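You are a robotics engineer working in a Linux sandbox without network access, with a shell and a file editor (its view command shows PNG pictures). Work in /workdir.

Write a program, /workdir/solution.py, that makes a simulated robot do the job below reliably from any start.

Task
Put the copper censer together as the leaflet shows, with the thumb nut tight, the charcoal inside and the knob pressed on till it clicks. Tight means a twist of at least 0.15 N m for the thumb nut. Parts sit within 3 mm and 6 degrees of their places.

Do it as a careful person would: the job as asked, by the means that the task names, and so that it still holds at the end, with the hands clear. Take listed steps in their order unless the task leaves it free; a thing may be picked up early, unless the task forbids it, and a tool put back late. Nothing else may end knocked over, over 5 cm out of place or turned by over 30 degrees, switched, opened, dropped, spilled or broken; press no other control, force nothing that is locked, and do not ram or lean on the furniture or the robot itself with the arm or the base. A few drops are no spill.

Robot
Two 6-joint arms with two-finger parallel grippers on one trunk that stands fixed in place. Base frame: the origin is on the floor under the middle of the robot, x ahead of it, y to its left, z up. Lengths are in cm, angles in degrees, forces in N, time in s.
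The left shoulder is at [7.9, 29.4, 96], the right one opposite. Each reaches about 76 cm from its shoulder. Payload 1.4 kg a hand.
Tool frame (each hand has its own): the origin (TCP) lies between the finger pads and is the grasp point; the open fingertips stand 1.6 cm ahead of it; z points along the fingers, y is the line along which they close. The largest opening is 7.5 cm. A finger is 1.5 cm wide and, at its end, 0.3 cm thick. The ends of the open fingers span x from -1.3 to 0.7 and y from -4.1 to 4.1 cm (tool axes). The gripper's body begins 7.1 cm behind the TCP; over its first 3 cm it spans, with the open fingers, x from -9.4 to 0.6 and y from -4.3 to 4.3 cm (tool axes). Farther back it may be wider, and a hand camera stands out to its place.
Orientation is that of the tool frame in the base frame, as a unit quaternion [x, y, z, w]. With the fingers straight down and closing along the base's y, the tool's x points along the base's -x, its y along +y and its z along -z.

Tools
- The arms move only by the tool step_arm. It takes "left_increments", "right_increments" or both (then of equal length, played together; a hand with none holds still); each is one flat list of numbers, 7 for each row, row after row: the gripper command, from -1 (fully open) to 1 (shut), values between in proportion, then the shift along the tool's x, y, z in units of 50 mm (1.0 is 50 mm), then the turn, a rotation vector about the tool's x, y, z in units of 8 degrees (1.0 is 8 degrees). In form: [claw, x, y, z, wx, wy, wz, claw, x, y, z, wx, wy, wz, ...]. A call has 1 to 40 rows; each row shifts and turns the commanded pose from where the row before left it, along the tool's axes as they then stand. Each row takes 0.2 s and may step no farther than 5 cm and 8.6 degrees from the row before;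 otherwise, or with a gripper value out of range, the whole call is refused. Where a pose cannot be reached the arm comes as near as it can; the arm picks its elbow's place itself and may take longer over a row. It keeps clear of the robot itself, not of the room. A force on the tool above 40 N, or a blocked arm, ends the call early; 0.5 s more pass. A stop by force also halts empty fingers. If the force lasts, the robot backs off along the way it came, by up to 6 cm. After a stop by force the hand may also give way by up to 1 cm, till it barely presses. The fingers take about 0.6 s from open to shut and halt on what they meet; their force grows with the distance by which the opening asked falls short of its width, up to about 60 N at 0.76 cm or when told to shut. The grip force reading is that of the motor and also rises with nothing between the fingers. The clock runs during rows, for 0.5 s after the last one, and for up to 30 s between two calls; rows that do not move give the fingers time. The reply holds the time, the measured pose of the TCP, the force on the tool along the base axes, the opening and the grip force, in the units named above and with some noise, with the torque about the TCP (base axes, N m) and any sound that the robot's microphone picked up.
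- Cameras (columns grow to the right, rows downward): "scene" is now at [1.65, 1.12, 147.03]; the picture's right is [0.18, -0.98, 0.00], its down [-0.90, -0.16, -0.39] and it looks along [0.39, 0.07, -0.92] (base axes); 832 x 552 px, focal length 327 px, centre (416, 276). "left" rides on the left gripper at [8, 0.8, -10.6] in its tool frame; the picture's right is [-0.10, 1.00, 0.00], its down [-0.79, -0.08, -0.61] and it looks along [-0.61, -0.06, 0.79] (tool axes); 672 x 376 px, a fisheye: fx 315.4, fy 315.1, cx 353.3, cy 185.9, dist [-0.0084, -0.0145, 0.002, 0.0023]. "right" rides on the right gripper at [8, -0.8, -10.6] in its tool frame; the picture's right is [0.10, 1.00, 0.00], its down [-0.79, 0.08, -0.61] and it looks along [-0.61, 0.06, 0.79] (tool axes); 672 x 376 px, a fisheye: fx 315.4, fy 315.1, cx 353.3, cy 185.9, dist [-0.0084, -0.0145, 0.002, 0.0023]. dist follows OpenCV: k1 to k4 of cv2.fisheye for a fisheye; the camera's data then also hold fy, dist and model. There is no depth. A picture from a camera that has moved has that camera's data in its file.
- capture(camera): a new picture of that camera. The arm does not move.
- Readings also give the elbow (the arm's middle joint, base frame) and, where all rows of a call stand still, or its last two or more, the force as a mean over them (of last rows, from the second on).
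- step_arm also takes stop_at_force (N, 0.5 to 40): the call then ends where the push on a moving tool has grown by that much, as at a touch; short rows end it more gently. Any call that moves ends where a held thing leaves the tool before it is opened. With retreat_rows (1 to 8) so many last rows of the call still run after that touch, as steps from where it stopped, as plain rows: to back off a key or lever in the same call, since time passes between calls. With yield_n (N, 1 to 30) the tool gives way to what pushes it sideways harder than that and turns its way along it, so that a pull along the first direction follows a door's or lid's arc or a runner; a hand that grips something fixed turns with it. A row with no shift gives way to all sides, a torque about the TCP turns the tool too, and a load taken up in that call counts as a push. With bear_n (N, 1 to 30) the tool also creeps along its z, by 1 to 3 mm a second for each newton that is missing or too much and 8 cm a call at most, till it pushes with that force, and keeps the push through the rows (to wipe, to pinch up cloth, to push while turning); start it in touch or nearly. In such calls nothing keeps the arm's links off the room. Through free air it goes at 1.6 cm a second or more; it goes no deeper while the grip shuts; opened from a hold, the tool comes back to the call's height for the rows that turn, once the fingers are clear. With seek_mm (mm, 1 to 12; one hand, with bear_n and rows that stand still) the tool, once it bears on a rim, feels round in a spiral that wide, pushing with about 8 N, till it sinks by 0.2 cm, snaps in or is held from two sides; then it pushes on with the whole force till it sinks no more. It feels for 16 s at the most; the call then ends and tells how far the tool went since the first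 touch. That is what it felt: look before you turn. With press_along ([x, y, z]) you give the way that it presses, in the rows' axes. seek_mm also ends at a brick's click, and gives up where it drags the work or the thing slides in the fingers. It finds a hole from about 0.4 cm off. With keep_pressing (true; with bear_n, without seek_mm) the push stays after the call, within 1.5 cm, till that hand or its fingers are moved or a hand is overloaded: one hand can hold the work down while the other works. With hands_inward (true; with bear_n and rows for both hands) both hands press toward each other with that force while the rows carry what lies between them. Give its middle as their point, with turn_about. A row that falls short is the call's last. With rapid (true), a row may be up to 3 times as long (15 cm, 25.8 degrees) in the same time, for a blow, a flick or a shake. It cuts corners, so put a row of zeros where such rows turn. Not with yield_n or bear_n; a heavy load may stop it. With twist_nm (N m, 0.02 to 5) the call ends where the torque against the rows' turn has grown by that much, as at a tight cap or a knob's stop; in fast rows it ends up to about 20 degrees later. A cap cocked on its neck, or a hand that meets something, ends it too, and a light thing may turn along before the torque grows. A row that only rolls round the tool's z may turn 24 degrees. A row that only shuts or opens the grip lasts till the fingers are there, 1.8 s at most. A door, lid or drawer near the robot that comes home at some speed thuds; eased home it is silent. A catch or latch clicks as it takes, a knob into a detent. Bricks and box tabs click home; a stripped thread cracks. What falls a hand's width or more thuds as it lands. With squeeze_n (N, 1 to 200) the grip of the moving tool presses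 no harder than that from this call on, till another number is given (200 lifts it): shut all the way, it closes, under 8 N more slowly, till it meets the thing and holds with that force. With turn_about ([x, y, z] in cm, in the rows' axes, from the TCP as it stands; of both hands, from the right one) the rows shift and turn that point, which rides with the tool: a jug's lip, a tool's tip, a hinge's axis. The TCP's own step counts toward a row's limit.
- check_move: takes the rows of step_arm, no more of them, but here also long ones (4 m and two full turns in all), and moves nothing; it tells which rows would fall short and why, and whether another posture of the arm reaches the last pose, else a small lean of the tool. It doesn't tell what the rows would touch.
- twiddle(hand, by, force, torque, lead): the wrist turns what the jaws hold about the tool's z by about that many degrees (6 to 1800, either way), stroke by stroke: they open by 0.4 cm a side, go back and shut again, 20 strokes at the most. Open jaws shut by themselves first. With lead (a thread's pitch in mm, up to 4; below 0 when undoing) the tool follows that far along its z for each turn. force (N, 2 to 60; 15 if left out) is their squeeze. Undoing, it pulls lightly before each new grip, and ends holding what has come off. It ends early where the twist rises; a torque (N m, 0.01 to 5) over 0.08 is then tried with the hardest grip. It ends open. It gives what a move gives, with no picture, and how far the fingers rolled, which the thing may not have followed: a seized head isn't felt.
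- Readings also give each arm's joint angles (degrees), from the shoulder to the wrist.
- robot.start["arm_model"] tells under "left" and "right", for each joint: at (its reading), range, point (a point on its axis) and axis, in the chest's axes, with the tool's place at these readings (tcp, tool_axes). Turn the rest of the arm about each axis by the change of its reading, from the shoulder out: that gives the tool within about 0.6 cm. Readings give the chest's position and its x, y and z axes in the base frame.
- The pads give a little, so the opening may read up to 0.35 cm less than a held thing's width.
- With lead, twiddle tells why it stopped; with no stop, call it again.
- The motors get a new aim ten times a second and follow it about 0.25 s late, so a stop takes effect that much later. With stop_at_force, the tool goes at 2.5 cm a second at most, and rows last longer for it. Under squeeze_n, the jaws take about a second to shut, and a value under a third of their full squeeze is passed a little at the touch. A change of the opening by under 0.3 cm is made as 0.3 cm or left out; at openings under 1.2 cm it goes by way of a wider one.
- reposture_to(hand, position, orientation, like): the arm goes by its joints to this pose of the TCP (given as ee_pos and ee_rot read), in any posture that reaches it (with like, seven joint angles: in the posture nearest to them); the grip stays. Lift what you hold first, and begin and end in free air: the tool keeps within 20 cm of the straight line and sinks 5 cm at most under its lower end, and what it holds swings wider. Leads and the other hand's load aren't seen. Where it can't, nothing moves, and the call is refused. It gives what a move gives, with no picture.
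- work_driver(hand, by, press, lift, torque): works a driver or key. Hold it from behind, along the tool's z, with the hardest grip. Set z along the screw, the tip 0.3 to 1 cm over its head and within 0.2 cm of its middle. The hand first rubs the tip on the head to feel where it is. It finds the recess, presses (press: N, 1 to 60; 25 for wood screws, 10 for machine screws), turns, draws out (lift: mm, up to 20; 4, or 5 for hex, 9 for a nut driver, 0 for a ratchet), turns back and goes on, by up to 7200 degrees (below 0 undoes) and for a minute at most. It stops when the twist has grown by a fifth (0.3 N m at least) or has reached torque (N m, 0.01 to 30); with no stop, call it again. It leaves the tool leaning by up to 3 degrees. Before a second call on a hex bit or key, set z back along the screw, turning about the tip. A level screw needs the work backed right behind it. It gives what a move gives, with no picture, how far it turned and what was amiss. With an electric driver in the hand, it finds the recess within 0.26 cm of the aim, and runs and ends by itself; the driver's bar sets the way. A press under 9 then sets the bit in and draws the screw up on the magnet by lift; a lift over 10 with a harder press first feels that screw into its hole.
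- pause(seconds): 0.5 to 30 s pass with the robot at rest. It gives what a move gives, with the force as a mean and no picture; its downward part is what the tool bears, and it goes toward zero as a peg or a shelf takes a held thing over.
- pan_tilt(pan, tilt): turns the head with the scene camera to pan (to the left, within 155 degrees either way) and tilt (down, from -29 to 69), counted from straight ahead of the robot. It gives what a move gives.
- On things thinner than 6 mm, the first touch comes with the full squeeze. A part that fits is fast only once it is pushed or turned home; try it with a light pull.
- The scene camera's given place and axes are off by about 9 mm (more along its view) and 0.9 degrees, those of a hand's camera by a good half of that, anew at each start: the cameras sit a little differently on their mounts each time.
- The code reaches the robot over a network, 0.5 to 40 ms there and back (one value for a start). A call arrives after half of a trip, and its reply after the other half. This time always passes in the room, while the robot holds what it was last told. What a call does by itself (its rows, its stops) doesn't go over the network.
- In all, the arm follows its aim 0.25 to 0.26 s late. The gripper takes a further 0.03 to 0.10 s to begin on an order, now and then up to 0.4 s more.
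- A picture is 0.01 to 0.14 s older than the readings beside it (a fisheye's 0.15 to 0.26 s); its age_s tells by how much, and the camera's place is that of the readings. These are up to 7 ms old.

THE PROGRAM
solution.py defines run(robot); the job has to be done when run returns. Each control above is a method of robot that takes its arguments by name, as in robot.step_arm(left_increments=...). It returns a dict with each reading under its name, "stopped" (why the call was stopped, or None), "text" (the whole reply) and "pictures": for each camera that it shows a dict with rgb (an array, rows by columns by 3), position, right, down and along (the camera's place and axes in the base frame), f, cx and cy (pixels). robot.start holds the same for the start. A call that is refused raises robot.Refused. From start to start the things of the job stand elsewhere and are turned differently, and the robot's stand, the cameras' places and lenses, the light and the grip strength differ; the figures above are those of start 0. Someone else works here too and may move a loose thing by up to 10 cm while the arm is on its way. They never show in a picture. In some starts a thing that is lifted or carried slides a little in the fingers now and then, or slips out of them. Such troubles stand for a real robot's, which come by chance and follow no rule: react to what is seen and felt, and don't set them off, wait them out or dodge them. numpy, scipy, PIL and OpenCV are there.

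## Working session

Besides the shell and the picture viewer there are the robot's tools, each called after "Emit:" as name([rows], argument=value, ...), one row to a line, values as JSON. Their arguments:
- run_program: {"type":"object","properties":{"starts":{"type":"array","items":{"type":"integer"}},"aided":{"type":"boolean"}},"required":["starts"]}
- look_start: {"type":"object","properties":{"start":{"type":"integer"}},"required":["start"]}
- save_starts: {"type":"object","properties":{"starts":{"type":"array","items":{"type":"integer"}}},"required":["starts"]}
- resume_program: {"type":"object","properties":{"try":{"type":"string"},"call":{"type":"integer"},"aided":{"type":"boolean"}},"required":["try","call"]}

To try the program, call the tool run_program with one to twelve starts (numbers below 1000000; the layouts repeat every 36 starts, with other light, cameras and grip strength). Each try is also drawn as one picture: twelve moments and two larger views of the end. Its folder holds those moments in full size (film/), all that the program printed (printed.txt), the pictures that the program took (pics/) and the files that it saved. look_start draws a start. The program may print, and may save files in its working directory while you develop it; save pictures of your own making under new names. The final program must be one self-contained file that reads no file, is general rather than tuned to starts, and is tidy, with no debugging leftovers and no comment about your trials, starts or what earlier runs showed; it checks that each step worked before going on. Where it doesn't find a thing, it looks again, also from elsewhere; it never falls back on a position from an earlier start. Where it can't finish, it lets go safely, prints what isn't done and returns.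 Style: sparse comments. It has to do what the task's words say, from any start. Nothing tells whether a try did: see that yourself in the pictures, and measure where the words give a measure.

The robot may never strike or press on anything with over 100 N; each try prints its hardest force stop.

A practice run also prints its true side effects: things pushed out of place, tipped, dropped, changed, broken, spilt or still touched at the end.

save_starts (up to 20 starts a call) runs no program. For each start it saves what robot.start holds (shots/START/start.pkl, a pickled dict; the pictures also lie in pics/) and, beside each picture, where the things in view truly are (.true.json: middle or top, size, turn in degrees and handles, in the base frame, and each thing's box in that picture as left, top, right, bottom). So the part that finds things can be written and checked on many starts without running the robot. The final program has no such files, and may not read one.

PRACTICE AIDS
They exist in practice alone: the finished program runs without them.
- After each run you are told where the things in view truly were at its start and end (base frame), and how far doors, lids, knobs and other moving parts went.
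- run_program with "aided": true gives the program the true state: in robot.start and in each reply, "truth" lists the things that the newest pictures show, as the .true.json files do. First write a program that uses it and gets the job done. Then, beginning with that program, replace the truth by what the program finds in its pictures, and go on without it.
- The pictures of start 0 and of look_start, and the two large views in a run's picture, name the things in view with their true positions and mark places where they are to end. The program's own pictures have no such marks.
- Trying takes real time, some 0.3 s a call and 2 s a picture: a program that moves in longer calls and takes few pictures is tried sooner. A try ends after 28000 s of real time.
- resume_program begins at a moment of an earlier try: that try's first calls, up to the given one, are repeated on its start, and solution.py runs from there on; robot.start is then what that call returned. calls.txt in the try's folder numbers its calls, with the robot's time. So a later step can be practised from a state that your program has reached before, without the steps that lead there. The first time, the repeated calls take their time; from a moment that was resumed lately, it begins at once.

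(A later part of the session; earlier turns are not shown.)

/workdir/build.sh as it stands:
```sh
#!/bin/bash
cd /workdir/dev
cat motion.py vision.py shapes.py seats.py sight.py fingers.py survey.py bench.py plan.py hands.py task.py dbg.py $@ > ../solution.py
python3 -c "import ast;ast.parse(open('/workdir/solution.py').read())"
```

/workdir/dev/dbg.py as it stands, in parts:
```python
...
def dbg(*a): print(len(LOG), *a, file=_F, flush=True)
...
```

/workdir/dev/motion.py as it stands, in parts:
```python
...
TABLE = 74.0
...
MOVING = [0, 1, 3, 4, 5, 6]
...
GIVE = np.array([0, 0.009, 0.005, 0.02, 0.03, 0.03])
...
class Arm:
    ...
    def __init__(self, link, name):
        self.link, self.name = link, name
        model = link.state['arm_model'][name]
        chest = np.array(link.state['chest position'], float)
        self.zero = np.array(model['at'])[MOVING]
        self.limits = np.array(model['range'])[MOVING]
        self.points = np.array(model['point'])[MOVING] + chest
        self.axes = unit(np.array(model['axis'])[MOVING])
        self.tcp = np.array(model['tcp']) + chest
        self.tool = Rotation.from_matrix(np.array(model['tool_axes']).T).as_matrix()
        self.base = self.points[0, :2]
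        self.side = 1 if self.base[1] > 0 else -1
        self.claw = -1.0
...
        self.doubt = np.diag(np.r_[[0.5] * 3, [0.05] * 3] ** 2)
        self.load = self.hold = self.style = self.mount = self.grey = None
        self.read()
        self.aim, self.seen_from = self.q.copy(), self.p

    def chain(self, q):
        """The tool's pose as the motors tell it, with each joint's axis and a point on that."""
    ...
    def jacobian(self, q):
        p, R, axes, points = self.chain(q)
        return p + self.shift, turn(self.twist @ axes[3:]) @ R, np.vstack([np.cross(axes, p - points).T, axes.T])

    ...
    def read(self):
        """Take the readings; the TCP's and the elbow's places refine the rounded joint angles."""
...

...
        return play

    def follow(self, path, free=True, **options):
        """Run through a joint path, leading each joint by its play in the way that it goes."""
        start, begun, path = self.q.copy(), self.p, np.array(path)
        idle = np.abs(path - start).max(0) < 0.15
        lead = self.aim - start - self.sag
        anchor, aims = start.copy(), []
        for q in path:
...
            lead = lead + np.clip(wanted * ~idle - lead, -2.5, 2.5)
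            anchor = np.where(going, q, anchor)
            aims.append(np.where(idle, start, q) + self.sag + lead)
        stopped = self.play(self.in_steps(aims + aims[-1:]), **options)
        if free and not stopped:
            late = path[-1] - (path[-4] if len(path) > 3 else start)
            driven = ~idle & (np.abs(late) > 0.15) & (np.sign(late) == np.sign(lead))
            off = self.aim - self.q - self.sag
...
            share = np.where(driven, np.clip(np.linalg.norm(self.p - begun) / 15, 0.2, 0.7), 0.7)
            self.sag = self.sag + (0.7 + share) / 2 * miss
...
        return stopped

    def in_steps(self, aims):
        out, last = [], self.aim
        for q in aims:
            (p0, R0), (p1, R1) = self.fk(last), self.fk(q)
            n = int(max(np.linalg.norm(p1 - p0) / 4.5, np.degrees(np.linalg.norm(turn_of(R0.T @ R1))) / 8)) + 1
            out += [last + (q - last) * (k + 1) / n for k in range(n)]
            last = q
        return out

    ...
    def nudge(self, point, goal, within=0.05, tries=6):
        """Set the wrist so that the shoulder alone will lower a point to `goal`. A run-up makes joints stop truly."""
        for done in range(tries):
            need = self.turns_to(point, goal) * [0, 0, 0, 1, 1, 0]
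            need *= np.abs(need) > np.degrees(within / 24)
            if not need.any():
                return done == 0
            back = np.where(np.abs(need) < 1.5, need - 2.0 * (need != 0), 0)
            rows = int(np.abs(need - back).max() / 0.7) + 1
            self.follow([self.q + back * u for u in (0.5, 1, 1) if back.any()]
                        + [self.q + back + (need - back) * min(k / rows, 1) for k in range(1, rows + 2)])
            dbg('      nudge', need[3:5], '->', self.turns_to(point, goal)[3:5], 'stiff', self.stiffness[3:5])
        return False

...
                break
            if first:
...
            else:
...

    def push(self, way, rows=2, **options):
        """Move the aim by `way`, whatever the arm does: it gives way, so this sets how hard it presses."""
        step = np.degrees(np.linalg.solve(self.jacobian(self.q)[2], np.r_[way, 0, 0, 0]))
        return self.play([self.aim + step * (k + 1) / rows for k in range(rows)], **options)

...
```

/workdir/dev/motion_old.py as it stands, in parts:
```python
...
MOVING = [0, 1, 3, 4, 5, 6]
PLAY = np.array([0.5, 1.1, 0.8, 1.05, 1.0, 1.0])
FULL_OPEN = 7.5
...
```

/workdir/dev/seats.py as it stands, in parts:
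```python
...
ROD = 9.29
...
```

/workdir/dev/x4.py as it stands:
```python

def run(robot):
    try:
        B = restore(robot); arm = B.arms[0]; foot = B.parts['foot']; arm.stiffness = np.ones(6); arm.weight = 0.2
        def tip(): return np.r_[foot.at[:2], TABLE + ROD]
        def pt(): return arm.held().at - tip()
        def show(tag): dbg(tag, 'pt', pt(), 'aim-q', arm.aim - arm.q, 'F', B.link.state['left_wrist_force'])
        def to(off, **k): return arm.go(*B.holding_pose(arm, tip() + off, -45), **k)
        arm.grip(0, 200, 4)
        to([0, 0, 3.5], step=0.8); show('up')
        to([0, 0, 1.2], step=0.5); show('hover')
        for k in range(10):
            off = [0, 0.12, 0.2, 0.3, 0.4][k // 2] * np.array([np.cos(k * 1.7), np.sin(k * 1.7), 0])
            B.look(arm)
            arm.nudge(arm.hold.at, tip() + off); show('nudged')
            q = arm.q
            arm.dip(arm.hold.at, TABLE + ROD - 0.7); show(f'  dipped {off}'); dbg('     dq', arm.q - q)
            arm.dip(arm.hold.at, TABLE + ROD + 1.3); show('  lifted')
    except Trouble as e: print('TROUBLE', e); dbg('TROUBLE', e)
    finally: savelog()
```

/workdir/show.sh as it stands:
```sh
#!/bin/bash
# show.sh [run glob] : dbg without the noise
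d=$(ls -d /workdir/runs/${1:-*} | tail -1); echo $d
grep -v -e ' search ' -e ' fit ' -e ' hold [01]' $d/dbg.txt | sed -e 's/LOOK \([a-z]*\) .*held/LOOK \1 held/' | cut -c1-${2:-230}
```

```bash
cd /workdir; ./show.sh
```

```text
/workdir/runs/014_start32
64 up pt [-0.25  0.14  3.53] aim-q [ 0.35  0.44 -0.79  0.59  0.8   0.91] F [-5.2, 5.1, -1.2]
65 hover pt [ 0.12 -0.07  1.47] aim-q [-0.36 -0.47  1.21 -1.24 -0.7  -0.69] F [2.1, -1.7, 0.8]
66 LOOK left held stem at [39.87 -3.7  84.81] up [0.13 0.23] tilt 0.3/1 err [ 0.07  0.41 -0.  ] rel-foot est [ 0.1  -0.05] err [-0.09  0.15]
67       nudge [-0.59 -0.  ] -> [0.02 0.19] slack [0.97 0.86]
68       nudge [0.   0.19] -> [ 0.01 -0.2 ] slack [0.97 0.85]
69       nudge [ 0.  -0.2] -> [ 0.03 -0.11] slack [0.97 0.8 ]
69 nudged pt [ 0.34 -0.28  1.61] aim-q [-0.07 -0.75  0.28 -0.27  0.75  0.19] F [-0.7, -0.2, -1.0]
70   dipped [0. 0. 0.] pt [-0.   -0.08  0.19] aim-q [-0.1   1.47  0.3  -0.34  0.11  0.13] F [-0.8, 1.1, 0.0]
70      dq [ 0.07  1.82 -0.08  0.1  -0.1   0.04]
71   lifted pt [ 0.16 -0.34  1.33] aim-q [-0.1  -1.73  0.05 -0.12  0.08  0.2 ] F [5.3, -4.6, -0.7]
72 LOOK left held stem at [39.93 -3.96 84.51] up [-0.04  0.35] tilt 0.3/1 err [-0.07  0.35 -0.  ] rel-foot est [ 0.22 -0.27] err [-0.18  0.14]
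72 nudged pt [ 0.22 -0.27  1.22] aim-q [-0.1  -1.73  0.05 -0.12  0.08  0.2 ] F [5.3, -4.6, -0.7]
73   dipped [-0.  0.  0.] pt [ 0.08 -0.11  0.46] aim-q [-0.07  1.83  0.31 -0.35 -0.1   0.15] F [-0.9, 1.0, 1.9]
73      dq [ 0.04  1.   -0.09  0.1   0.1   0.02]
74   lifted pt [ 0.16 -0.22  0.93] aim-q [-0.   -2.23  0.22 -0.22  0.13  0.18] F [2.4, -1.6, -1.6]
75 LOOK left held stem at [39.87 -3.9  84.27] up [-0.08  0.21] tilt 0.2/1 err [-0.03  0.31  0.05] rel-foot est [ 0.18 -0.21] err [-0.12  0.1 ]
76       nudge [ 0.14 -0.23] -> [ 0.05 -0.02] slack [0.99 0.83]
76 nudged pt [ 0.09 -0.22  0.94] aim-q [ 0.01 -0.9   0.17  0.83  0.89  0.17] F [2.9, -2.5, -0.6]
77   dipped [-0.12 -0.03  0.  ] pt [-0.14 -0.11  0.06] aim-q [-0.1   1.2   0.38 -0.33  0.12  0.17] F [-0.8, 0.9, 1.2]
77      dq [ 0.07  1.19 -0.16  0.13 -0.08 -0.  ]
78   lifted pt [-0.02 -0.2   0.63] aim-q [ 0.04 -3.05  0.41 -0.36  0.15  0.2 ] F [0.8, 0.1, -2.4]
79 LOOK left held stem at [39.67 -3.89 83.89] up [0.37 0.12] tilt 0.4/2 err [-0.02  0.32  0.07] rel-foot est [-0.05 -0.19] err [-0.14  0.11]
80       nudge [-0.35  0.34] -> [-0.5  -0.04] slack [0.87 0.78]
81       nudge [-0.5 -0. ] -> [-0.16  0.1 ] slack [0.83 0.78]
82       nudge [-0.16  0.  ] -> [ 0.3  -0.04] slack [0.9  0.78]
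83       nudge [ 0.3 -0. ] -> [ 0.06 -0.08] slack [0.92 0.78]
83 nudged pt [ 0.22 -0.24  0.69] aim-q [-0.02 -1.28  0.23  0.6  -0.05  0.14] F [2.0, -3.1, 0.4]
84   dipped [ 0.05 -0.11  0.  ] pt [ 0.14 -0.27  0.51] aim-q [-0.16  1.62  0.28 -0.36 -0.11  0.16] F [-2.0, 1.3, 1.6]
84      dq [ 0.12  0.26 -0.06  0.02  0.07  0.01]
85   lifted pt [ 0.39 -0.55  1.49] aim-q [-0.03 -2.91  0.91 -0.64  0.03  0.18] F [2.0, -2.1, -1.3]
86 LOOK left held stem at [40.11 -4.24 84.73] up [-0.39  0.52] tilt 0.7/0 err [ 0.    0.28 -0.09] rel-foot est [ 0.42 -0.51] err [-0.09  0.11]
87       nudge [0.47 0.73] -> [0.15 0.01] slack [0.95 0.81]
88       nudge [0.15 0.  ] -> [ 0.03 -0.14] slack [0.96 0.81]
89       nudge [ 0.   -0.14] -> [-0.08  0.09] slack [0.96 0.81]
89 nudged pt [ 0.42 -0.19  1.61] aim-q [-0.08 -1.43  0.32 -0.46  0.8   0.15] F [1.3, -0.6, -0.7]
90   dipped [0.17 0.1  0.  ] pt [ 0.2  -0.09  0.62] aim-q [-0.1   1.76  0.22 -0.21  0.1   0.17] F [-0.1, 0.3, 2.3]
90      dq [ 0.06  1.24  0.   -0.06 -0.09 -0.  ]
91   lifted pt [ 0.41 -0.25  1.64] aim-q [ 0.04 -2.63  0.56 -0.53  0.08  0.17] F [-0.3, 0.7, -2.0]
92 LOOK left held stem at [40.12 -4.01 85.03] up [-0.86  0.28] tilt 0.9/1 err [-0.01  0.3   0.01] rel-foot est [ 0.41 -0.35] err [-0.12  0.06]
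93       nudge [ 0.58 -0.  ] -> [-0.17  0.02] slack [0.87 0.81]
94       nudge [-0.17  0.  ] -> [0.21 0.1 ] slack [0.93 0.81]
95       nudge [0.21 0.  ] -> [-0.28  0.1 ] slack [0.84 0.81]
96       nudge [-0.28  0.  ] -> [0.26 0.04] slack [0.93 0.81]
97       nudge [0.26 0.  ] -> [ 0.16 -0.22] slack [0.95 0.81]
98       nudge [ 0.16 -0.22] -> [-0.29  0.08] slack [0.89 0.78]
98 nudged pt [ 0.12 -0.11  1.93] aim-q [-0.13 -1.24  0.15  0.45  0.69  0.17] F [2.9, -3.3, -0.6]
99   dipped [-0.12  0.16  0.  ] pt [-0.22  0.16  0.27] aim-q [-0.11  1.23  0.49 -0.59 -0.11  0.15] F [-2.7, 2.8, -0.1]
99      dq [ 0.07  2.24 -0.26  0.21  0.06  0.01]
100   lifted pt [-0.   -0.07  1.43] aim-q [ 0.02 -2.5   0.14 -0.29  0.12  0.16] F [1.5, -1.3, -2.9]
101 LOOK left held stem at [39.7 -3.7 84.7] up [ 0.4  -0.67] tilt 0.8/2 err [0.01 0.28 0.09] rel-foot est [-0.   -0.01] err [-0.09  0.06]
102       nudge [-0.73 -0.8 ] -> [-0.14  0.07] slack [0.86 0.76]
103       nudge [-0.14  0.  ] -> [-0.02  0.3 ] slack [0.8  0.76]
104       nudge [-0.   0.3] -> [ 0.29 -0.03] slack [0.8  0.78]
105       nudge [ 0.29 -0.  ] -> [0.07 0.01] slack [0.77 0.78]
105 nudged pt [ 0.15 -0.57  1.85] aim-q [-0.04 -1.2   0.48  0.13 -0.01  0.1 ] F [-0.3, 1.5, -2.2]
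106   dipped [-0.21 -0.21  0.  ] pt [-0.15 -0.29  0.04] aim-q [-0.06  0.98  0.46 -0.68 -0.06  0.19] F [-4.1, 4.4, 1.1]
106      dq [ 0.03  2.4  -0.24  0.07  0.03 -0.03]
107   lifted pt [ 0.12 -0.55  1.44] aim-q [ 0.01 -2.24 -0.06 -0.37  0.08  0.25] F [3.2, -3.1, -0.7]
108 LOOK left held stem at [39.83 -4.25 84.72] up [0.53 0.41] tilt 0.7/1 err [-0.05  0.37  0.01] rel-foot est [ 0.13 -0.55] err [-0.15  0.17]
109       nudge [-0.4   0.93] -> [-0.12 -0.07] slack [0.71 0.76]
109 nudged pt [ 0.47 -0.38  1.4 ] aim-q [-0.04 -1.16  0.39 -0.09  0.66  0.11] F [-1.7, 0.9, -1.6]
110   dipped [ 0.24 -0.19  0.  ] pt [ 0.24 -0.28  0.04] aim-q [-0.12  1.17  0.24 -0.49 -0.05  0.11] F [-1.3, 0.5, 0.9]
110      dq [ 0.09  1.71 -0.02 -0.22 -0.02  0.06]
111   lifted pt [ 0.48 -0.47  1.18] aim-q [ 0.04 -2.43  0.12 -0.63  0.01  0.15] F [3.5, -2.6, -0.5]
112 LOOK left held stem at [40.19 -4.17 84.43] up [-0.21 -0.15] tilt 0.3/1 err [-0.02  0.32  0.01] rel-foot est [ 0.47 -0.47] err [-0.14  0.12]
113       nudge [0.92 1.12] -> [ 0.17 -0.09] slack [0.74 0.75]
114       nudge [ 0.17 -0.  ] -> [0.42 0.01] slack [0.84 0.75]
115       nudge [0.42 0.  ] -> [-0.01  0.01] slack [0.83 0.75]
115 nudged pt [0.41 0.13 1.13] aim-q [-0.04 -1.09  0.24  0.33 -0.12  0.1 ] F [-1.4, 0.3, -1.1]
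116   dipped [0.2  0.34 0.  ] pt [0.4  0.14 0.28] aim-q [-0.08  1.47  0.22 -0.07 -0.18  0.18] F [0.1, 0.0, 2.1]
116      dq [ 0.05  1.06  0.01 -0.42  0.08 -0.01]
117   lifted pt [ 0.6  -0.12  1.36] aim-q [-0.04 -2.27  0.1  -0.31  0.01  0.14] F [3.6, -2.6, -2.0]
118 LOOK left held stem at [40.32 -3.81 84.7 ] up [-1.04 -0.86] tilt 1.3/2 err [-0.01  0.36  0.09] rel-foot est [ 0.62 -0.11] err [-0.11  0.16]
119       nudge [ 1.04 -1.4 ] -> [-0.2 -0. ] slack [0.76 0.71]
120       nudge [-0.2 -0. ] -> [0.89 0.05] slack [1.   0.71]
121       nudge [0.89 0.  ] -> [-0.56 -0.01] slack [0.84 0.71]
122       nudge [-0.56 -0.  ] -> [-0.19 -0.05] slack [0.78 0.71]
123       nudge [-0.19 -0.  ] -> [ 0.05 -0.08] slack [0.78 0.71]
123 nudged pt [-0.06 -0.11  1.45] aim-q [ 0.   -1.03  0.28  0.19 -0.11  0.13] F [-0.5, 1.8, -1.7]
124   dipped [-0.37  0.16  0.  ] pt [-0.3   0.13 -0.07] aim-q [-0.07  0.98  0.37 -0.59 -0.25  0.12] F [-4.3, 3.9, 0.4]
124      dq [ 0.03  1.99 -0.15 -0.    0.08  0.05]
125   lifted pt [-0.1  -0.14  1.04] aim-q [-0.09 -2.53  0.03 -0.37 -0.13  0.17] F [3.5, -3.8, -1.0]
```

```bash
cd /workdir; python3 - <<'E'
s=open('dev/motion.py').read()
a=s.index('    def follow(self, path'); b=s.index('    def in_steps')
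s=s[:a]+'''    def usual_play(self, q):
        """Each joint's play; at the shoulder and the elbow it grows with the load that they bear."""
        p, _, _, points = self.chain(q)
        play = PLAY.copy()
        play[1:3] *= np.maximum(np.linalg.norm((p - points[1:3])[:, :2], axis=1), 18) * (1 + self.weight / 30)
        return play

    def follow(self, path, free=True, **options):
        """Run through a joint path, leading each joint by its play in the way that it goes."""
        start, begun, path = self.q.copy(), self.p, np.array(path)
        idle = np.abs(path - start).max(0) < 0.15
        lead = self.aim - start - self.sag
        anchor, aims = start.copy(), []
        for q in path:
            going, play = np.abs(q - anchor) > 0.06, self.usual_play(q) * self.stiffness
            wanted = np.where(going, np.sign(q - anchor) * play, np.clip(lead, -play, play))
            lead = lead + np.clip(wanted * ~idle - lead, -2.5, 2.5)
            anchor = np.where(going, q, anchor)
            aims.append(np.where(idle, start, q) + self.sag + lead)
        stopped = self.play(self.in_steps(aims + aims[-1:]), **options)
        if free and not stopped:
            late = path[-1] - (path[-4] if len(path) > 3 else start)
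            driven = ~idle & (np.abs(late) > 0.15) & (np.sign(late) == np.sign(lead))
            off = self.aim - self.q - self.sag
            miss = np.where(driven, path[-1] - self.q, off - np.clip(off, -1.3 * play, 1.3 * play))
            share = np.where(driven, np.clip(np.linalg.norm(self.p - begun) / 15, 0.2, 0.7), 0.7)
            self.sag = self.sag + (0.7 + share) / 2 * miss
            self.stiffness = np.clip(self.stiffness * (1 + np.sign(lead) * (0.7 - share) / 2 * miss / play), 0.6, 1.5)
        return stopped

'''+s[b:]
a=s.index('    def dip(self'); b=s.index('    def push(self')
s=s[:a]+'''    def dip(self, point, z, force=4.0):
        """Take a point to the level z by the shoulder alone, on an arc that the other joints' play cannot spoil."""
        way = np.sign((self.p + self.R @ point)[2] - z)
        for first in (True, False, False, False, False):
            lever = -self.jacobian(self.q)[2][2, 1]
            left = way * np.degrees(((self.p + self.R @ point)[2] - z) / lever)
            beyond = way * (self.aim - self.q - self.sag)[1] - self.usual_play(self.q)[1] * self.stiffness[1]
            spare = force * lever * GIVE[1] - beyond
            if left < 0.2 or spare < 0.15:
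                break
            if first:
                rows = int(left / 0.45) + 2
                self.follow([self.q + way * left * (k + 1) / rows * np.eye(6)[1] for k in range(rows)], False)
            else:
                self.play([self.aim + way * min(left + 0.2, spare, 0.7) * np.eye(6)[1]] * 2)
            dbg('      dip', (self.p + self.R @ point)[2] - z, 'aim-q', (self.aim - self.q)[1], 'sag', self.sag[1], 'play', self.usual_play(self.q)[1] * self.stiffness[1])

'''+s[b:]
s=s.replace("self.shift, self.twist, self.sag, self.slack = np.zeros(3), np.zeros(3), np.zeros(6), PLAY","self.shift, self.twist = np.zeros(3), np.zeros(3)\n        self.sag, self.stiffness, self.weight = np.zeros(6), np.ones(6), 0.0")
s=s.replace("'slack', self.slack[3:5]","'stiff', self.stiffness[3:5]")
s=s.replace("PLAY = np.array([0.5, 1.1, 0.8, 1.05, 1.0, 1.0])","PLAY = np.array([0.45, 0.038, 0.037, 0.95, 0.85, 0.85])")
open('dev/motion.py','w').write(s)
s=open('dev/x4.py').read()
s=s.replace("arm.slack = PLAY","arm.stiffness = np.ones(6); arm.weight = 0.2")
s=s.replace("arm.dip(pt()[2] + 0.7)","arm.dip(arm.hold.at, TABLE + ROD - 0.7)").replace("arm.dip(pt()[2] - 1.3, True)","arm.dip(arm.hold.at, TABLE + ROD + 1.3)")
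open('dev/x4.py','w').write(s)
E
./build.sh ck.py x4.py
```

```text
(no output)
```

Emit:
resume_program(try="011_start32", call=62, aided=true)

```text
start 32: the program ran to its end; ended at 230 s after 72 calls; force stops 0; side effects: censer stem is still touched; picture: runs/015_start32/film.png
truly, at the start (base frame, cm): onyx censer foot middle [49.3, -2.3, 78.7], turned -26.0 degrees; turned stem middle [37.2, 25.1, 76.0], turned -97.0 degrees; brass ash dish middle [40.1, 10.9, 74.6], turned -162.0 degrees; copper bowl middle [57.2, 16.6, 76.5], turned -3.0 degrees; iron fire pan middle [41.2, -20.0, 75.6], turned 174.0 degrees; charcoal disc middle [51.2, -19.5, 74.6], turned -118.0 degrees; pierced lid middle [55.8, -30.7, 77.2], turned -43.0 degrees; thumb nut middle [34.1, -22.6, 74.7], turned -8.0 degrees; wooden knob middle [48.6, 15.1, 75.2], turned -136.0 degrees
truly, at the end (base frame, cm): onyx censer foot middle [39.6, -3.9, 78.7], turned -20.0 degrees; turned stem middle [39.3, -3.9, 86.5], turned -133.0 degrees; brass ash dish middle [40.1, 10.9, 74.6], turned -162.0 degrees; copper bowl middle [57.2, 16.6, 76.5], turned -3.0 degrees; iron fire pan middle [41.2, -20.0, 75.6], turned 174.0 degrees; charcoal disc middle [51.2, -19.5, 74.6], turned -118.0 degrees; pierced lid middle [55.8, -30.7, 77.2], turned -43.0 degrees; thumb nut middle [34.1, -22.6, 74.7], turned -8.0 degrees; wooden knob middle [48.6, 15.1, 75.2], turned -136.0 degrees; leaflet middle [74.2, -4.0, 87.3], turned -90.0 degrees
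```

```bash
cd /workdir; ./show.sh | grep -v ' nudge '
```

```text
/workdir/runs/015_start32
64 up pt [-0.17  0.08  3.53] aim-q [ 0.44  1.01 -0.82  0.6   0.95  0.83] F [-6.1, 6.0, -1.2]
65 hover pt [ 0.04 -0.08  1.39] aim-q [ 0.11 -2.01  0.63 -0.57  0.34 -0.62] F [7.1, -5.8, 0.8]
66 LOOK left held stem at [39.79 -3.68 84.69] up [0.25 0.2 ] tilt 0.3/1 err [-0.    0.33 -0.03] rel-foot est [0.12 0.07] err [-0.07  0.18]
71 nudged pt [ 0.24 -0.24  1.48] aim-q [ 0.   -0.74 -0.05  0.32  0.02  0.19] F [0.1, -0.8, -1.3]
72       dip 0.5648565260692919 aim-q 1.5860832168490333 sag -0.7651416826648302 play 1.7536927529893225
73       dip 0.5129684569807438 aim-q 2.231689600747771 sag -0.7651416826648302 play 1.7529924549512326
74       dip -0.6558717828110474 aim-q 1.1198272665220301 sag -0.7651416826648302 play 1.748961416352212
74   dipped [0. 0. 0.] pt [-0.26  0.19 -1.36] aim-q [-0.05  1.12  0.15 -0.16 -0.08  0.16] F [-3.1, 2.7, 0.8]
74      dq [ 0.07  3.68 -0.21 -0.1   0.08  0.01]
75       dip 0.002482450106086276 aim-q -2.590357864372571 sag -0.7651416826648302 play 1.7651435554593293
75   lifted pt [ 0.24 -0.21  1.3 ] aim-q [ 0.14 -2.59  0.01 -0.54  0.1   0.15] F [-0.2, 1.0, -2.3]
76 LOOK left held stem at [39.92 -3.95 84.58] up [-0.31  0.58] tilt 0.7/1 err [0.01 0.27 0.07] rel-foot est [ 0.22 -0.21] err [-0.09  0.11]
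76 nudged pt [ 0.22 -0.21  1.29] aim-q [ 0.14 -2.59  0.01 -0.54  0.1   0.15] F [-0.2, 1.0, -2.3]
77       dip 0.588263269494874 aim-q 1.5643597578905286 sag -0.7651416826648302 play 1.7562249869790445
78       dip 0.553748316041677 aim-q 2.2671320031682285 sag -0.7651416826648302 play 1.754743764002246
79       dip 0.5273725532826887 aim-q 2.6357423419434554 sag -0.7651416826648302 play 1.7534773269853536
79   dipped [-0.  0.  0.] pt [-0.14  0.07 -0.17] aim-q [-0.08  2.64  0.05 -0.45 -0.1   0.17] F [-3.1, 2.9, 2.9]
79      dq [ 0.11  1.91 -0.12  0.2   0.11 -0.01]
80       dip 0.014875350532236098 aim-q -2.463404183659648 sag -0.7651416826648302 play 1.7639017479655217
80   lifted pt [ 0.18 -0.19  1.31] aim-q [ 0.12 -2.46 -0.16 -0.16  0.1   0.14] F [2.8, -1.8, -1.1]
81 LOOK left held stem at [39.9  -3.94 84.61] up [-0.19  0.51] tilt 0.5/1 err [-0.01  0.28  0.1 ] rel-foot est [ 0.23 -0.21] err [-0.07  0.11]
84 nudged pt [ 0.18 -0.3   1.28] aim-q [ 0.01 -0.81  0.02 -0.27  0.78  0.16] F [-1.1, 0.2, -0.1]
85       dip 0.6966733304365107 aim-q 1.932766097301787 sag -0.7651416826648302 play 1.7587766390618569
86       dip 0.6702551975939173 aim-q 2.651502776271947 sag -0.7651416826648302 play 1.7586390723545222
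86   dipped [-0.12 -0.03  0.  ] pt [-0.03 -0.14 -0.03] aim-q [-0.    2.65 -0.3   0.12  0.06  0.19] F [0.6, -0.4, 6.4]
86      dq [ 0.03  1.51  0.23 -0.37 -0.03 -0.02]
87       dip 0.22028721002540408 aim-q -2.1839020981401944 sag -0.7651416826648302 play 1.769852760456119
87   lifted pt [ 0.28 -0.45  1.52] aim-q [ 0.08 -2.18 -0.22 -0.08  0.17  0.16] F [3.5, -2.5, -0.5]
88 LOOK left held stem at [39.94 -4.18 84.8 ] up [-0.57  1.03] tilt 1.2/0 err [-0.08  0.26  0.08] rel-foot est [ 0.28 -0.43] err [-0.14  0.11]
90 nudged pt [ 0.39 -0.39  1.48] aim-q [ 0.01 -0.76 -0.11 -0.11  0.71  0.17] F [3.3, -3.0, 0.5]
91       dip 0.6900610791463038 aim-q 1.7721178778415165 sag -0.7651416826648302 play 1.7621839710489737
92       dip 0.6663712762990883 aim-q 2.433739541092571 sag -0.7651416826648302 play 1.762264112987539
93       dip 0.6715439006607511 aim-q 2.616075763722634 sag -0.7651416826648302 play 1.7627352868532367
93   dipped [ 0.05 -0.11  0.  ] pt [ 0.06 -0.2  -0.03] aim-q [-0.08  2.62  0.15 -0.35  0.02  0.14] F [-2.9, 3.9, 5.2]
93      dq [ 0.11  2.   -0.21  0.1  -0.02  0.02]
94       dip 0.2554358615946484 aim-q -2.1265533837350574 sag -0.7651416826648302 play 1.7728245622344714
94   lifted pt [ 0.39 -0.45  1.56] aim-q [ 0.13 -2.13 -0.25 -0.13  0.1   0.18] F [2.8, -2.8, -1.0]
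95 LOOK left held stem at [40.06 -4.19 84.87] up [-0.99  0.95] tilt 1.4/0 err [-0.07  0.34  0.06] rel-foot est [ 0.4  -0.44] err [-0.13  0.2 ]
101 nudged pt [ 0.45 -0.26  1.59] aim-q [ 0.01 -0.78  0.01 -0.07  0.79  0.15] F [-2.0, 1.7, -1.2]
102       dip 0.725034221924787 aim-q 1.7879295266074067 sag -0.7651416826648302 play 1.7593190744830594
103       dip 0.6910144003342822 aim-q 2.4993255995394676 sag -0.7651416826648302 play 1.7591466037871981
103   dipped [0.17 0.1  0.  ] pt [ 0.11  0.   -0.01] aim-q [-0.01  2.5   0.02 -0.13  0.05  0.19] F [-3.1, 3.7, 3.6]
103      dq [ 0.04  2.06 -0.09  0.08 -0.05 -0.02]
104       dip 0.2015704795164055 aim-q -2.2022655073257837 sag -0.7651416826648302 play 1.7694280077126263
104   lifted pt [ 0.41 -0.27  1.5 ] aim-q [ 0.08 -2.2  -0.22  0.09  0.07  0.13] F [4.1, -3.3, -0.2]
105 LOOK left held stem at [40.08 -4.03 84.79] up [-1.38  0.38] tilt 1.4/1 err [-0.07  0.29  0.08] rel-foot est [ 0.44 -0.29] err [-0.11  0.13]
106 nudged pt [ 0.2  -0.11  1.4 ] aim-q [-0.02 -0.8  -0.21  0.88  0.54  0.17] F [1.6, -0.8, 0.0]
107       dip 0.4056067694633896 aim-q 1.40432422409895 sag -0.7651416826648302 play 1.7484748407283501
108       dip -0.15398885192718126 aim-q 1.3673816345558976 sag -0.7651416826648302 play 1.747921891991937
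108   dipped [-0.12  0.16  0.  ] pt [-0.16  0.23 -0.85] aim-q [ 0.01  1.37  0.13  0.14 -0.09  0.17] F [-2.8, 3.1, 0.4]
108      dq [ 0.02  2.94 -0.2  -0.09 -0.01 -0.01]
109       dip 0.3467768056631684 aim-q -1.9911553528110844 sag -0.7651416826648302 play 1.7647988939167698
109   lifted pt [ 0.29 -0.26  1.65] aim-q [ 0.08 -1.99 -0.28  0.17  0.11  0.12] F [2.1, -2.2, -0.9]
110 LOOK left held stem at [39.92 -4.   84.93] up [-1.18  0.46] tilt 1.3/1 err [-0.02  0.32  0.12] rel-foot est [ 0.24 -0.26] err [-0.1   0.16]
112 nudged pt [ 0.06 -0.52  1.58] aim-q [-0.07 -0.81  0.01 -0.03  0.6   0.18] F [0.9, -0.3, -0.8]
113       dip 0.7292807915685842 aim-q 1.8465731170676278 sag -0.7651416826648302 play 1.7550746448667336
114       dip 0.7069238905760642 aim-q 2.52491467772564 sag -0.7651416826648302 play 1.7550024309531103
114   dipped [-0.21 -0.21  0.  ] pt [-0.27 -0.21  0.01] aim-q [ 0.03  2.52  0.01 -0.07 -0.05  0.13] F [-2.6, 2.2, 4.4]
114      dq [ 0.    2.02 -0.08  0.14 -0.02  0.03]
115       dip 0.3227479371861506 aim-q -1.8554482131739647 sag -0.7651416826648302 play 1.764060582807003
115   lifted pt [ 0.01 -0.48  1.62] aim-q [ 0.05 -1.86 -0.56  0.38 -0.    0.19] F [5.2, -4.3, 0.8]
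116 LOOK left held stem at [39.69 -4.22 84.89] up [-0.47  0.86] tilt 1.0/0 err [-0.03  0.31 -0.02] rel-foot est [ 0.03 -0.47] err [-0.08  0.16]
118 nudged pt [ 0.46 -0.45  1.46] aim-q [ 0.02 -0.78 -0.07  1.24 -0.01  0.14] F [3.3, -3.0, 0.4]
119       dip 0.6836290380400101 aim-q 2.004723592766119 sag -0.7651416826648302 play 1.7598869917109665
120       dip 0.6551375025270971 aim-q 2.5629174375894976 sag -0.7651416826648302 play 1.760231388786408
120   dipped [ 0.24 -0.19  0.  ] pt [ 0.08 -0.14 -0.04] aim-q [-0.03  2.56 -0.28  0.32 -0.11  0.21] F [-2.8, 2.5, 5.0]
120      dq [ 0.06  1.75  0.22  0.01 -0.01 -0.05]
121       dip 0.3361013399418482 aim-q -2.055164866129317 sag -0.7651416826648302 play 1.771295535333537
121   lifted pt [ 0.4  -0.44  1.64] aim-q [ 0.1  -2.06 -0.19  0.43 -0.01  0.13] F [2.9, -2.3, -1.5]
122 LOOK left held stem at [40.06 -4.18 84.99] up [-1.49  0.83] tilt 1.7/1 err [-0.09  0.25  0.08] rel-foot est [ 0.41 -0.42] err [-0.14  0.11]
125 nudged pt [0.52 0.01 1.59] aim-q [ 0.02 -0.77 -0.07  0.45  0.8   0.16] F [2.6, -1.9, 0.3]
126       dip 0.7567662122268217 aim-q 2.0197042398962495 sag -0.7651416826648302 play 1.7512147770854203
127       dip 0.7266902464135256 aim-q 2.5701477574194556 sag -0.7651416826648302 play 1.7510417171704522
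127   dipped [0.2  0.34 0.  ] pt [0.15 0.31 0.03] aim-q [-0.03  2.57 -0.21  0.45  0.03  0.18] F [-2.7, 4.0, 5.0]
127      dq [ 0.06  1.88  0.14  0.02 -0.   -0.02]
128       dip 0.2347587463967784 aim-q -2.105538986555125 sag -0.7651416826648302 play 1.7609284267577145
128   lifted pt [0.4  0.   1.53] aim-q [ 0.02 -2.11 -0.3   0.65  0.13  0.15] F [3.6, -2.7, 0.2]
129 LOOK left held stem at [40.05 -3.76 84.81] up [-1.95 -0.21] tilt 2.0/2 err [-0.12  0.23  0.09] rel-foot est [ 0.41 -0.02] err [-0.16  0.07]
131 nudged pt [-0.09 -0.1   1.47] aim-q [ 0.01 -0.76 -0.07  0.47  0.55  0.09] F [3.1, -3.7, 0.6]
132       dip 0.7771316625101292 aim-q 2.0992560549710433 sag -0.7651416826648302 play 1.7363556338436992
133       dip 0.7555654889684291 aim-q 2.505669047766361 sag -0.7651416826648302 play 1.7371247029368249
133   dipped [-0.37  0.16  0.  ] pt [-0.5   0.2   0.06] aim-q [-0.05  2.51 -0.23  0.34 -0.09  0.26] F [-4.2, 5.8, 4.0]
133      dq [ 0.08  1.7   0.17  0.12 -0.02 -0.1 ]
134       dip 0.03961433946676607 aim-q -2.121556790328519 sag -0.7651416826648302 play 1.7407052687049875
134   lifted pt [-0.35  0.06  1.34] aim-q [ 0.09 -2.12 -0.67  0.67 -0.    0.15] F [3.7, -2.3, -1.1]
```

```bash
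cd /workdir; python3 - <<'E'
s=open('dev/motion.py').read()
b=s.index('    def push(self')
s=s[:b]+'''    def stir(self, small, large, turns=2):
        """Lead the wrist round a spiral from `small` to `large` degrees, and back to where it began."""
        u = np.arange(1, 6 * turns + 1) / (6 * turns)
        angle = 2 * np.pi * (turns * u + large)
        aims = np.tile(self.aim, (len(u) + 2, 1))
        aims[:-2, 3:5] += (small + (large - small) * u[:, None]) * np.c_[np.cos(angle), np.sin(angle)]
        self.play(list(aims))

'''+s[b:]
open('dev/motion.py','w').write(s)
s=open('dev/x4.py').read()
s=s.replace("""            arm.dip(arm.hold.at, TABLE + ROD + 1.3)""","""            for a in np.arange(1.0, 3.1, 0.5):
                if pt()[2] < -0.3: break
                arm.stir(a, a + 0.5); show(f'    stirred {a}')
            arm.dip(arm.hold.at, TABLE + ROD + 1.3)""").replace("off = [0, 0.12, 0.2, 0.3, 0.4][k // 2]","off = [0.1, 0.2, 0.2, 0.3, 0.4][k // 2]").replace("dbg('     dq', arm.q - q)","")
open('dev/x4.py','w').write(s)
E
./build.sh ck.py x4.py
```

```text
(no output)
```

Emit:
resume_program(try="011_start32", call=62, aided=true)

```text
start 32: the program ran to its end; ended at 327 s after 108 calls; force stops 0; side effects: censer stem is still touched; picture: runs/016_start32/film.png
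truly, at the start (base frame, cm): onyx censer foot middle [49.3, -2.3, 78.7], turned -26.0 degrees; turned stem middle [37.2, 25.1, 76.0], turned -97.0 degrees; brass ash dish middle [40.1, 10.9, 74.6], turned -162.0 degrees; copper bowl middle [57.2, 16.6, 76.5], turned -3.0 degrees; iron fire pan middle [41.2, -20.0, 75.6], turned 174.0 degrees; charcoal disc middle [51.2, -19.5, 74.6], turned -118.0 degrees; pierced lid middle [55.8, -30.7, 77.2], turned -43.0 degrees; thumb nut middle [34.1, -22.6, 74.7], turned -8.0 degrees; wooden knob middle [48.6, 15.1, 75.2], turned -136.0 degrees
truly, at the end (base frame, cm): onyx censer foot middle [39.6, -3.9, 78.7], turned -20.0 degrees; turned stem middle [40.0, -4.3, 87.2], turned -133.0 degrees; brass ash dish middle [40.1, 10.9, 74.6], turned -162.0 degrees; copper bowl middle [57.2, 16.6, 76.5], turned -3.0 degrees; iron fire pan middle [41.2, -20.0, 75.6], turned 174.0 degrees; charcoal disc middle [51.2, -19.5, 74.6], turned -118.0 degrees; pierced lid middle [55.8, -30.7, 77.2], turned -43.0 degrees; thumb nut middle [34.1, -22.6, 74.7], turned -8.0 degrees; wooden knob middle [48.6, 15.1, 75.2], turned -136.0 degrees; leaflet middle [74.2, -4.0, 87.3], turned -90.0 degrees
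```

```bash
cd /workdir; ./show.sh | grep -v -e ' nudge' -e ' dip ' -e lifted
```

```text
/workdir/runs/016_start32
64 up pt [-0.02 -0.02  3.72] aim-q [ 0.48  1.02 -0.42  0.57  0.95  0.84] F [-5.0, 5.0, -0.5]
65 hover pt [ 0.07 -0.05  1.46] aim-q [ 0.09 -2.06  0.98 -0.82  0.23 -0.62] F [6.9, -5.6, 0.8]
66 LOOK left held stem at [39.82 -3.65 84.74] up [0.19 0.09] tilt 0.2/1 err [-0.07  0.35  0.03] rel-foot est [0.14 0.09] err [-0.16  0.2 ]
75   dipped [0.1 0.  0. ] pt [ 0.18 -0.01 -0.05] aim-q [-0.02  2.65  0.45 -0.26  0.1   0.11] F [-3.9, 4.7, 4.5]
76     stirred 1.0 pt [ 0.23  0.01 -0.05] aim-q [ 0.03  2.35  0.99 -0.66  0.08  0.13] F [-2.0, 1.6, 6.1]
77     stirred 1.5 pt [ 0.23  0.01 -0.06] aim-q [ 0.02  2.34  0.99 -0.65  0.08  0.13] F [-4.2, 4.4, 5.4]
78     stirred 2.0 pt [ 0.2  -0.08 -0.05] aim-q [-0.08  2.4   0.89 -0.5   0.09  0.15] F [0.8, 0.6, 6.5]
79     stirred 2.5 pt [ 0.22 -0.06 -0.06] aim-q [ 0.01  2.37  0.92 -0.51  0.2   0.17] F [-1.2, -0.2, 7.0]
80     stirred 3.0 pt [ 0.23 -0.07 -0.07] aim-q [-0.13  2.42  0.83 -0.41 -0.12  0.14] F [-2.7, 3.5, 5.7]
82 LOOK left held stem at [40.18 -4.07 84.78] up [-0.84  0.56] tilt 1.0/1 err [-0.04  0.35  0.06] rel-foot est [ 0.5  -0.38] err [-0.13  0.14]
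90   dipped [-0.01  0.1   0.  ] pt [-0.21  0.16 -1.06] aim-q [-0.06  1.33 -0.    0.32  0.15  0.2 ] F [-2.8, 1.6, 0.3]
93 LOOK left held stem at [40.01 -4.02 85.17] up [-1.08  1.08] tilt 1.5/0 err [-0.02  0.32  0.06] rel-foot est [ 0.28 -0.33] err [-0.15  0.11]
97   dipped [-0.19 -0.05  0.  ] pt [-0.16  0.05 -0.13] aim-q [ 0.05  2.6   0.31 -0.36  0.02  0.15] F [-2.0, 2.6, 3.9]
98     stirred 1.0 pt [-0.14  0.17 -1.25] aim-q [ 0.03  1.18  0.32  0.17 -0.28  0.14] F [-1.1, 0.0, 0.5]
100 LOOK left held stem at [39.93 -3.88 84.46] up [-0.07  0.06] tilt 0.1/1 err [ 0.02  0.33 -0.16] rel-foot est [ 0.21 -0.2 ] err [-0.09  0.11]
105   dipped [ 0.08 -0.19  0.  ] pt [-0.06 -0.18 -0.19] aim-q [-0.05  2.64  0.11 -0.31  0.2   0.21] F [-3.1, 2.0, 5.3]
106     stirred 1.0 pt [-0.03 -0.18 -0.2 ] aim-q [-0.02  2.64  0.08 -0.25  0.2   0.16] F [0.2, -0.3, 6.3]
107     stirred 1.5 pt [-0.04 -0.18 -0.19] aim-q [-0.03  2.63  0.12 -0.29  0.2   0.18] F [-1.0, 0.8, 6.4]
108     stirred 2.0 pt [ 0.03 -0.18 -0.21] aim-q [ 0.07  2.51  0.28 -0.3   0.31  0.19] F [-5.5, 4.9, 4.1]
109     stirred 2.5 pt [ 0.02 -0.22 -0.2 ] aim-q [ 0.21  2.24  0.79 -0.68  0.72  0.15] F [-6.1, 5.5, 3.4]
110     stirred 3.0 pt [ 0.   -0.23 -0.21] aim-q [-0.03  2.29  0.69 -0.61  0.21  0.18] F [3.2, -3.3, 9.1]
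112 LOOK left held stem at [40.18 -4.31 85.35] up [-0.82  1.69] tilt 1.9/1 err [0.06 0.35 0.04] rel-foot est [ 0.42 -0.69] err [-0.11  0.07]
120   dipped [0.17 0.1  0.  ] pt [-0.18  0.17 -1.54] aim-q [-0.05  0.92  0.34  0.29  0.39  0.14] F [-1.3, 1.4, 0.4]
122 LOOK left held stem at [39.97 -3.84 84.59] up [-0.45  0.48] tilt 0.7/1 err [0.06 0.37 0.07] rel-foot est [ 0.2 -0.2] err [-0.11  0.12]
125   dipped [-0.12  0.16  0.  ] pt [-0.19  0.23 -1.09] aim-q [ 0.03  0.97  0.4   0.31 -0.02  0.18] F [-3.2, 3.3, -0.7]
127 LOOK left held stem at [39.96 -3.94 84.89] up [-0.68  0.78] tilt 1.0/0 err [-0.06  0.29 -0.03] rel-foot est [ 0.26 -0.22] err [-0.16  0.11]
131   dipped [-0.21 -0.21  0.  ] pt [-0.3  -0.08 -0.03] aim-q [0.07 2.59 0.01 0.18 0.03 0.18] F [-1.7, 1.1, 5.6]
132     stirred 1.0 pt [-0.36 -0.17 -0.04] aim-q [-0.05  2.39  0.35 -0.04  0.04  0.11] F [-5.0, 4.6, 3.7]
133     stirred 1.5 pt [-0.34 -0.17 -0.04] aim-q [-0.    2.11  0.86 -0.42  0.09  0.09] F [-5.9, 5.2, 3.7]
134     stirred 2.0 pt [-0.3  -0.14 -0.03] aim-q [ 0.05  2.11  0.87 -0.41  0.09  0.1 ] F [-2.0, 2.1, 6.2]
135     stirred 2.5 pt [-0.3  -0.14 -0.03] aim-q [ 0.07  2.11  0.87 -0.41  0.16  0.17] F [-2.6, 3.8, 5.0]
136     stirred 3.0 pt [-0.27 -0.14 -0.04] aim-q [ 0.06  2.11  0.85 -0.35  0.06  0.09] F [-2.1, 0.8, 6.0]
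138 LOOK left held stem at [39.71 -4.13 84.68] up [0.38 1.6 ] tilt 1.6/1 err [0.02 0.33 0.06] rel-foot est [-0.05 -0.48] err [-0.14  0.08]
146   dipped [ 0.24 -0.19  0.  ] pt [ 0.16 -0.11 -0.07] aim-q [ 0.05  2.53  0.16 -0.1   0.13  0.14] F [-5.5, 4.9, 3.6]
147     stirred 1.0 pt [ 0.13 -0.14 -0.06] aim-q [-0.01  1.92  1.28 -0.99  0.1   0.1 ] F [0.0, 0.5, 7.2]
148     stirred 1.5 pt [ 0.16 -0.13 -0.09] aim-q [ 0.07  1.84  1.34 -1.01  0.22  0.19] F [-1.8, 0.8, 6.1]
149     stirred 2.0 pt [ 0.18 -0.13 -0.07] aim-q [ 0.15  1.87  1.33 -0.98  0.38  0.17] F [-0.4, 0.1, 6.6]
150     stirred 2.5 pt [ 0.12 -0.19 -0.07] aim-q [ 0.08  1.92  1.23 -0.89  0.45  0.15] F [1.0, 0.6, 7.6]
151     stirred 3.0 pt [ 0.21 -0.14 -0.07] aim-q [ 0.16  1.88  1.33 -0.91  0.37  0.18] F [-2.3, 1.7, 5.5]
154 LOOK left held stem at [40.09 -3.9  84.62] up [0.31 0.55] tilt 0.6/0 err [ 0.    0.42 -0.4 ] rel-foot est [ 0.21 -0.17] err [-0.28  0.25]
161   dipped [0.2  0.34 0.  ] pt [ 0.01  0.49 -0.36] aim-q [0.   2.53 0.06 0.01 0.04 0.21] F [-5.7, 4.0, 3.4]
163 LOOK left held stem at [40.3  -3.63 84.98] up [-0.81  0.43] tilt 0.9/0 err [ 0.08  0.39 -0.14] rel-foot est [0.55 0.03] err [-0.08  0.15]
168   dipped [-0.37  0.16  0.  ] pt [-0.28  0.13 -1.19] aim-q [-0.03  1.27  0.46  0.76 -0.32  0.19] F [-0.9, 0.9, 1.3]
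```

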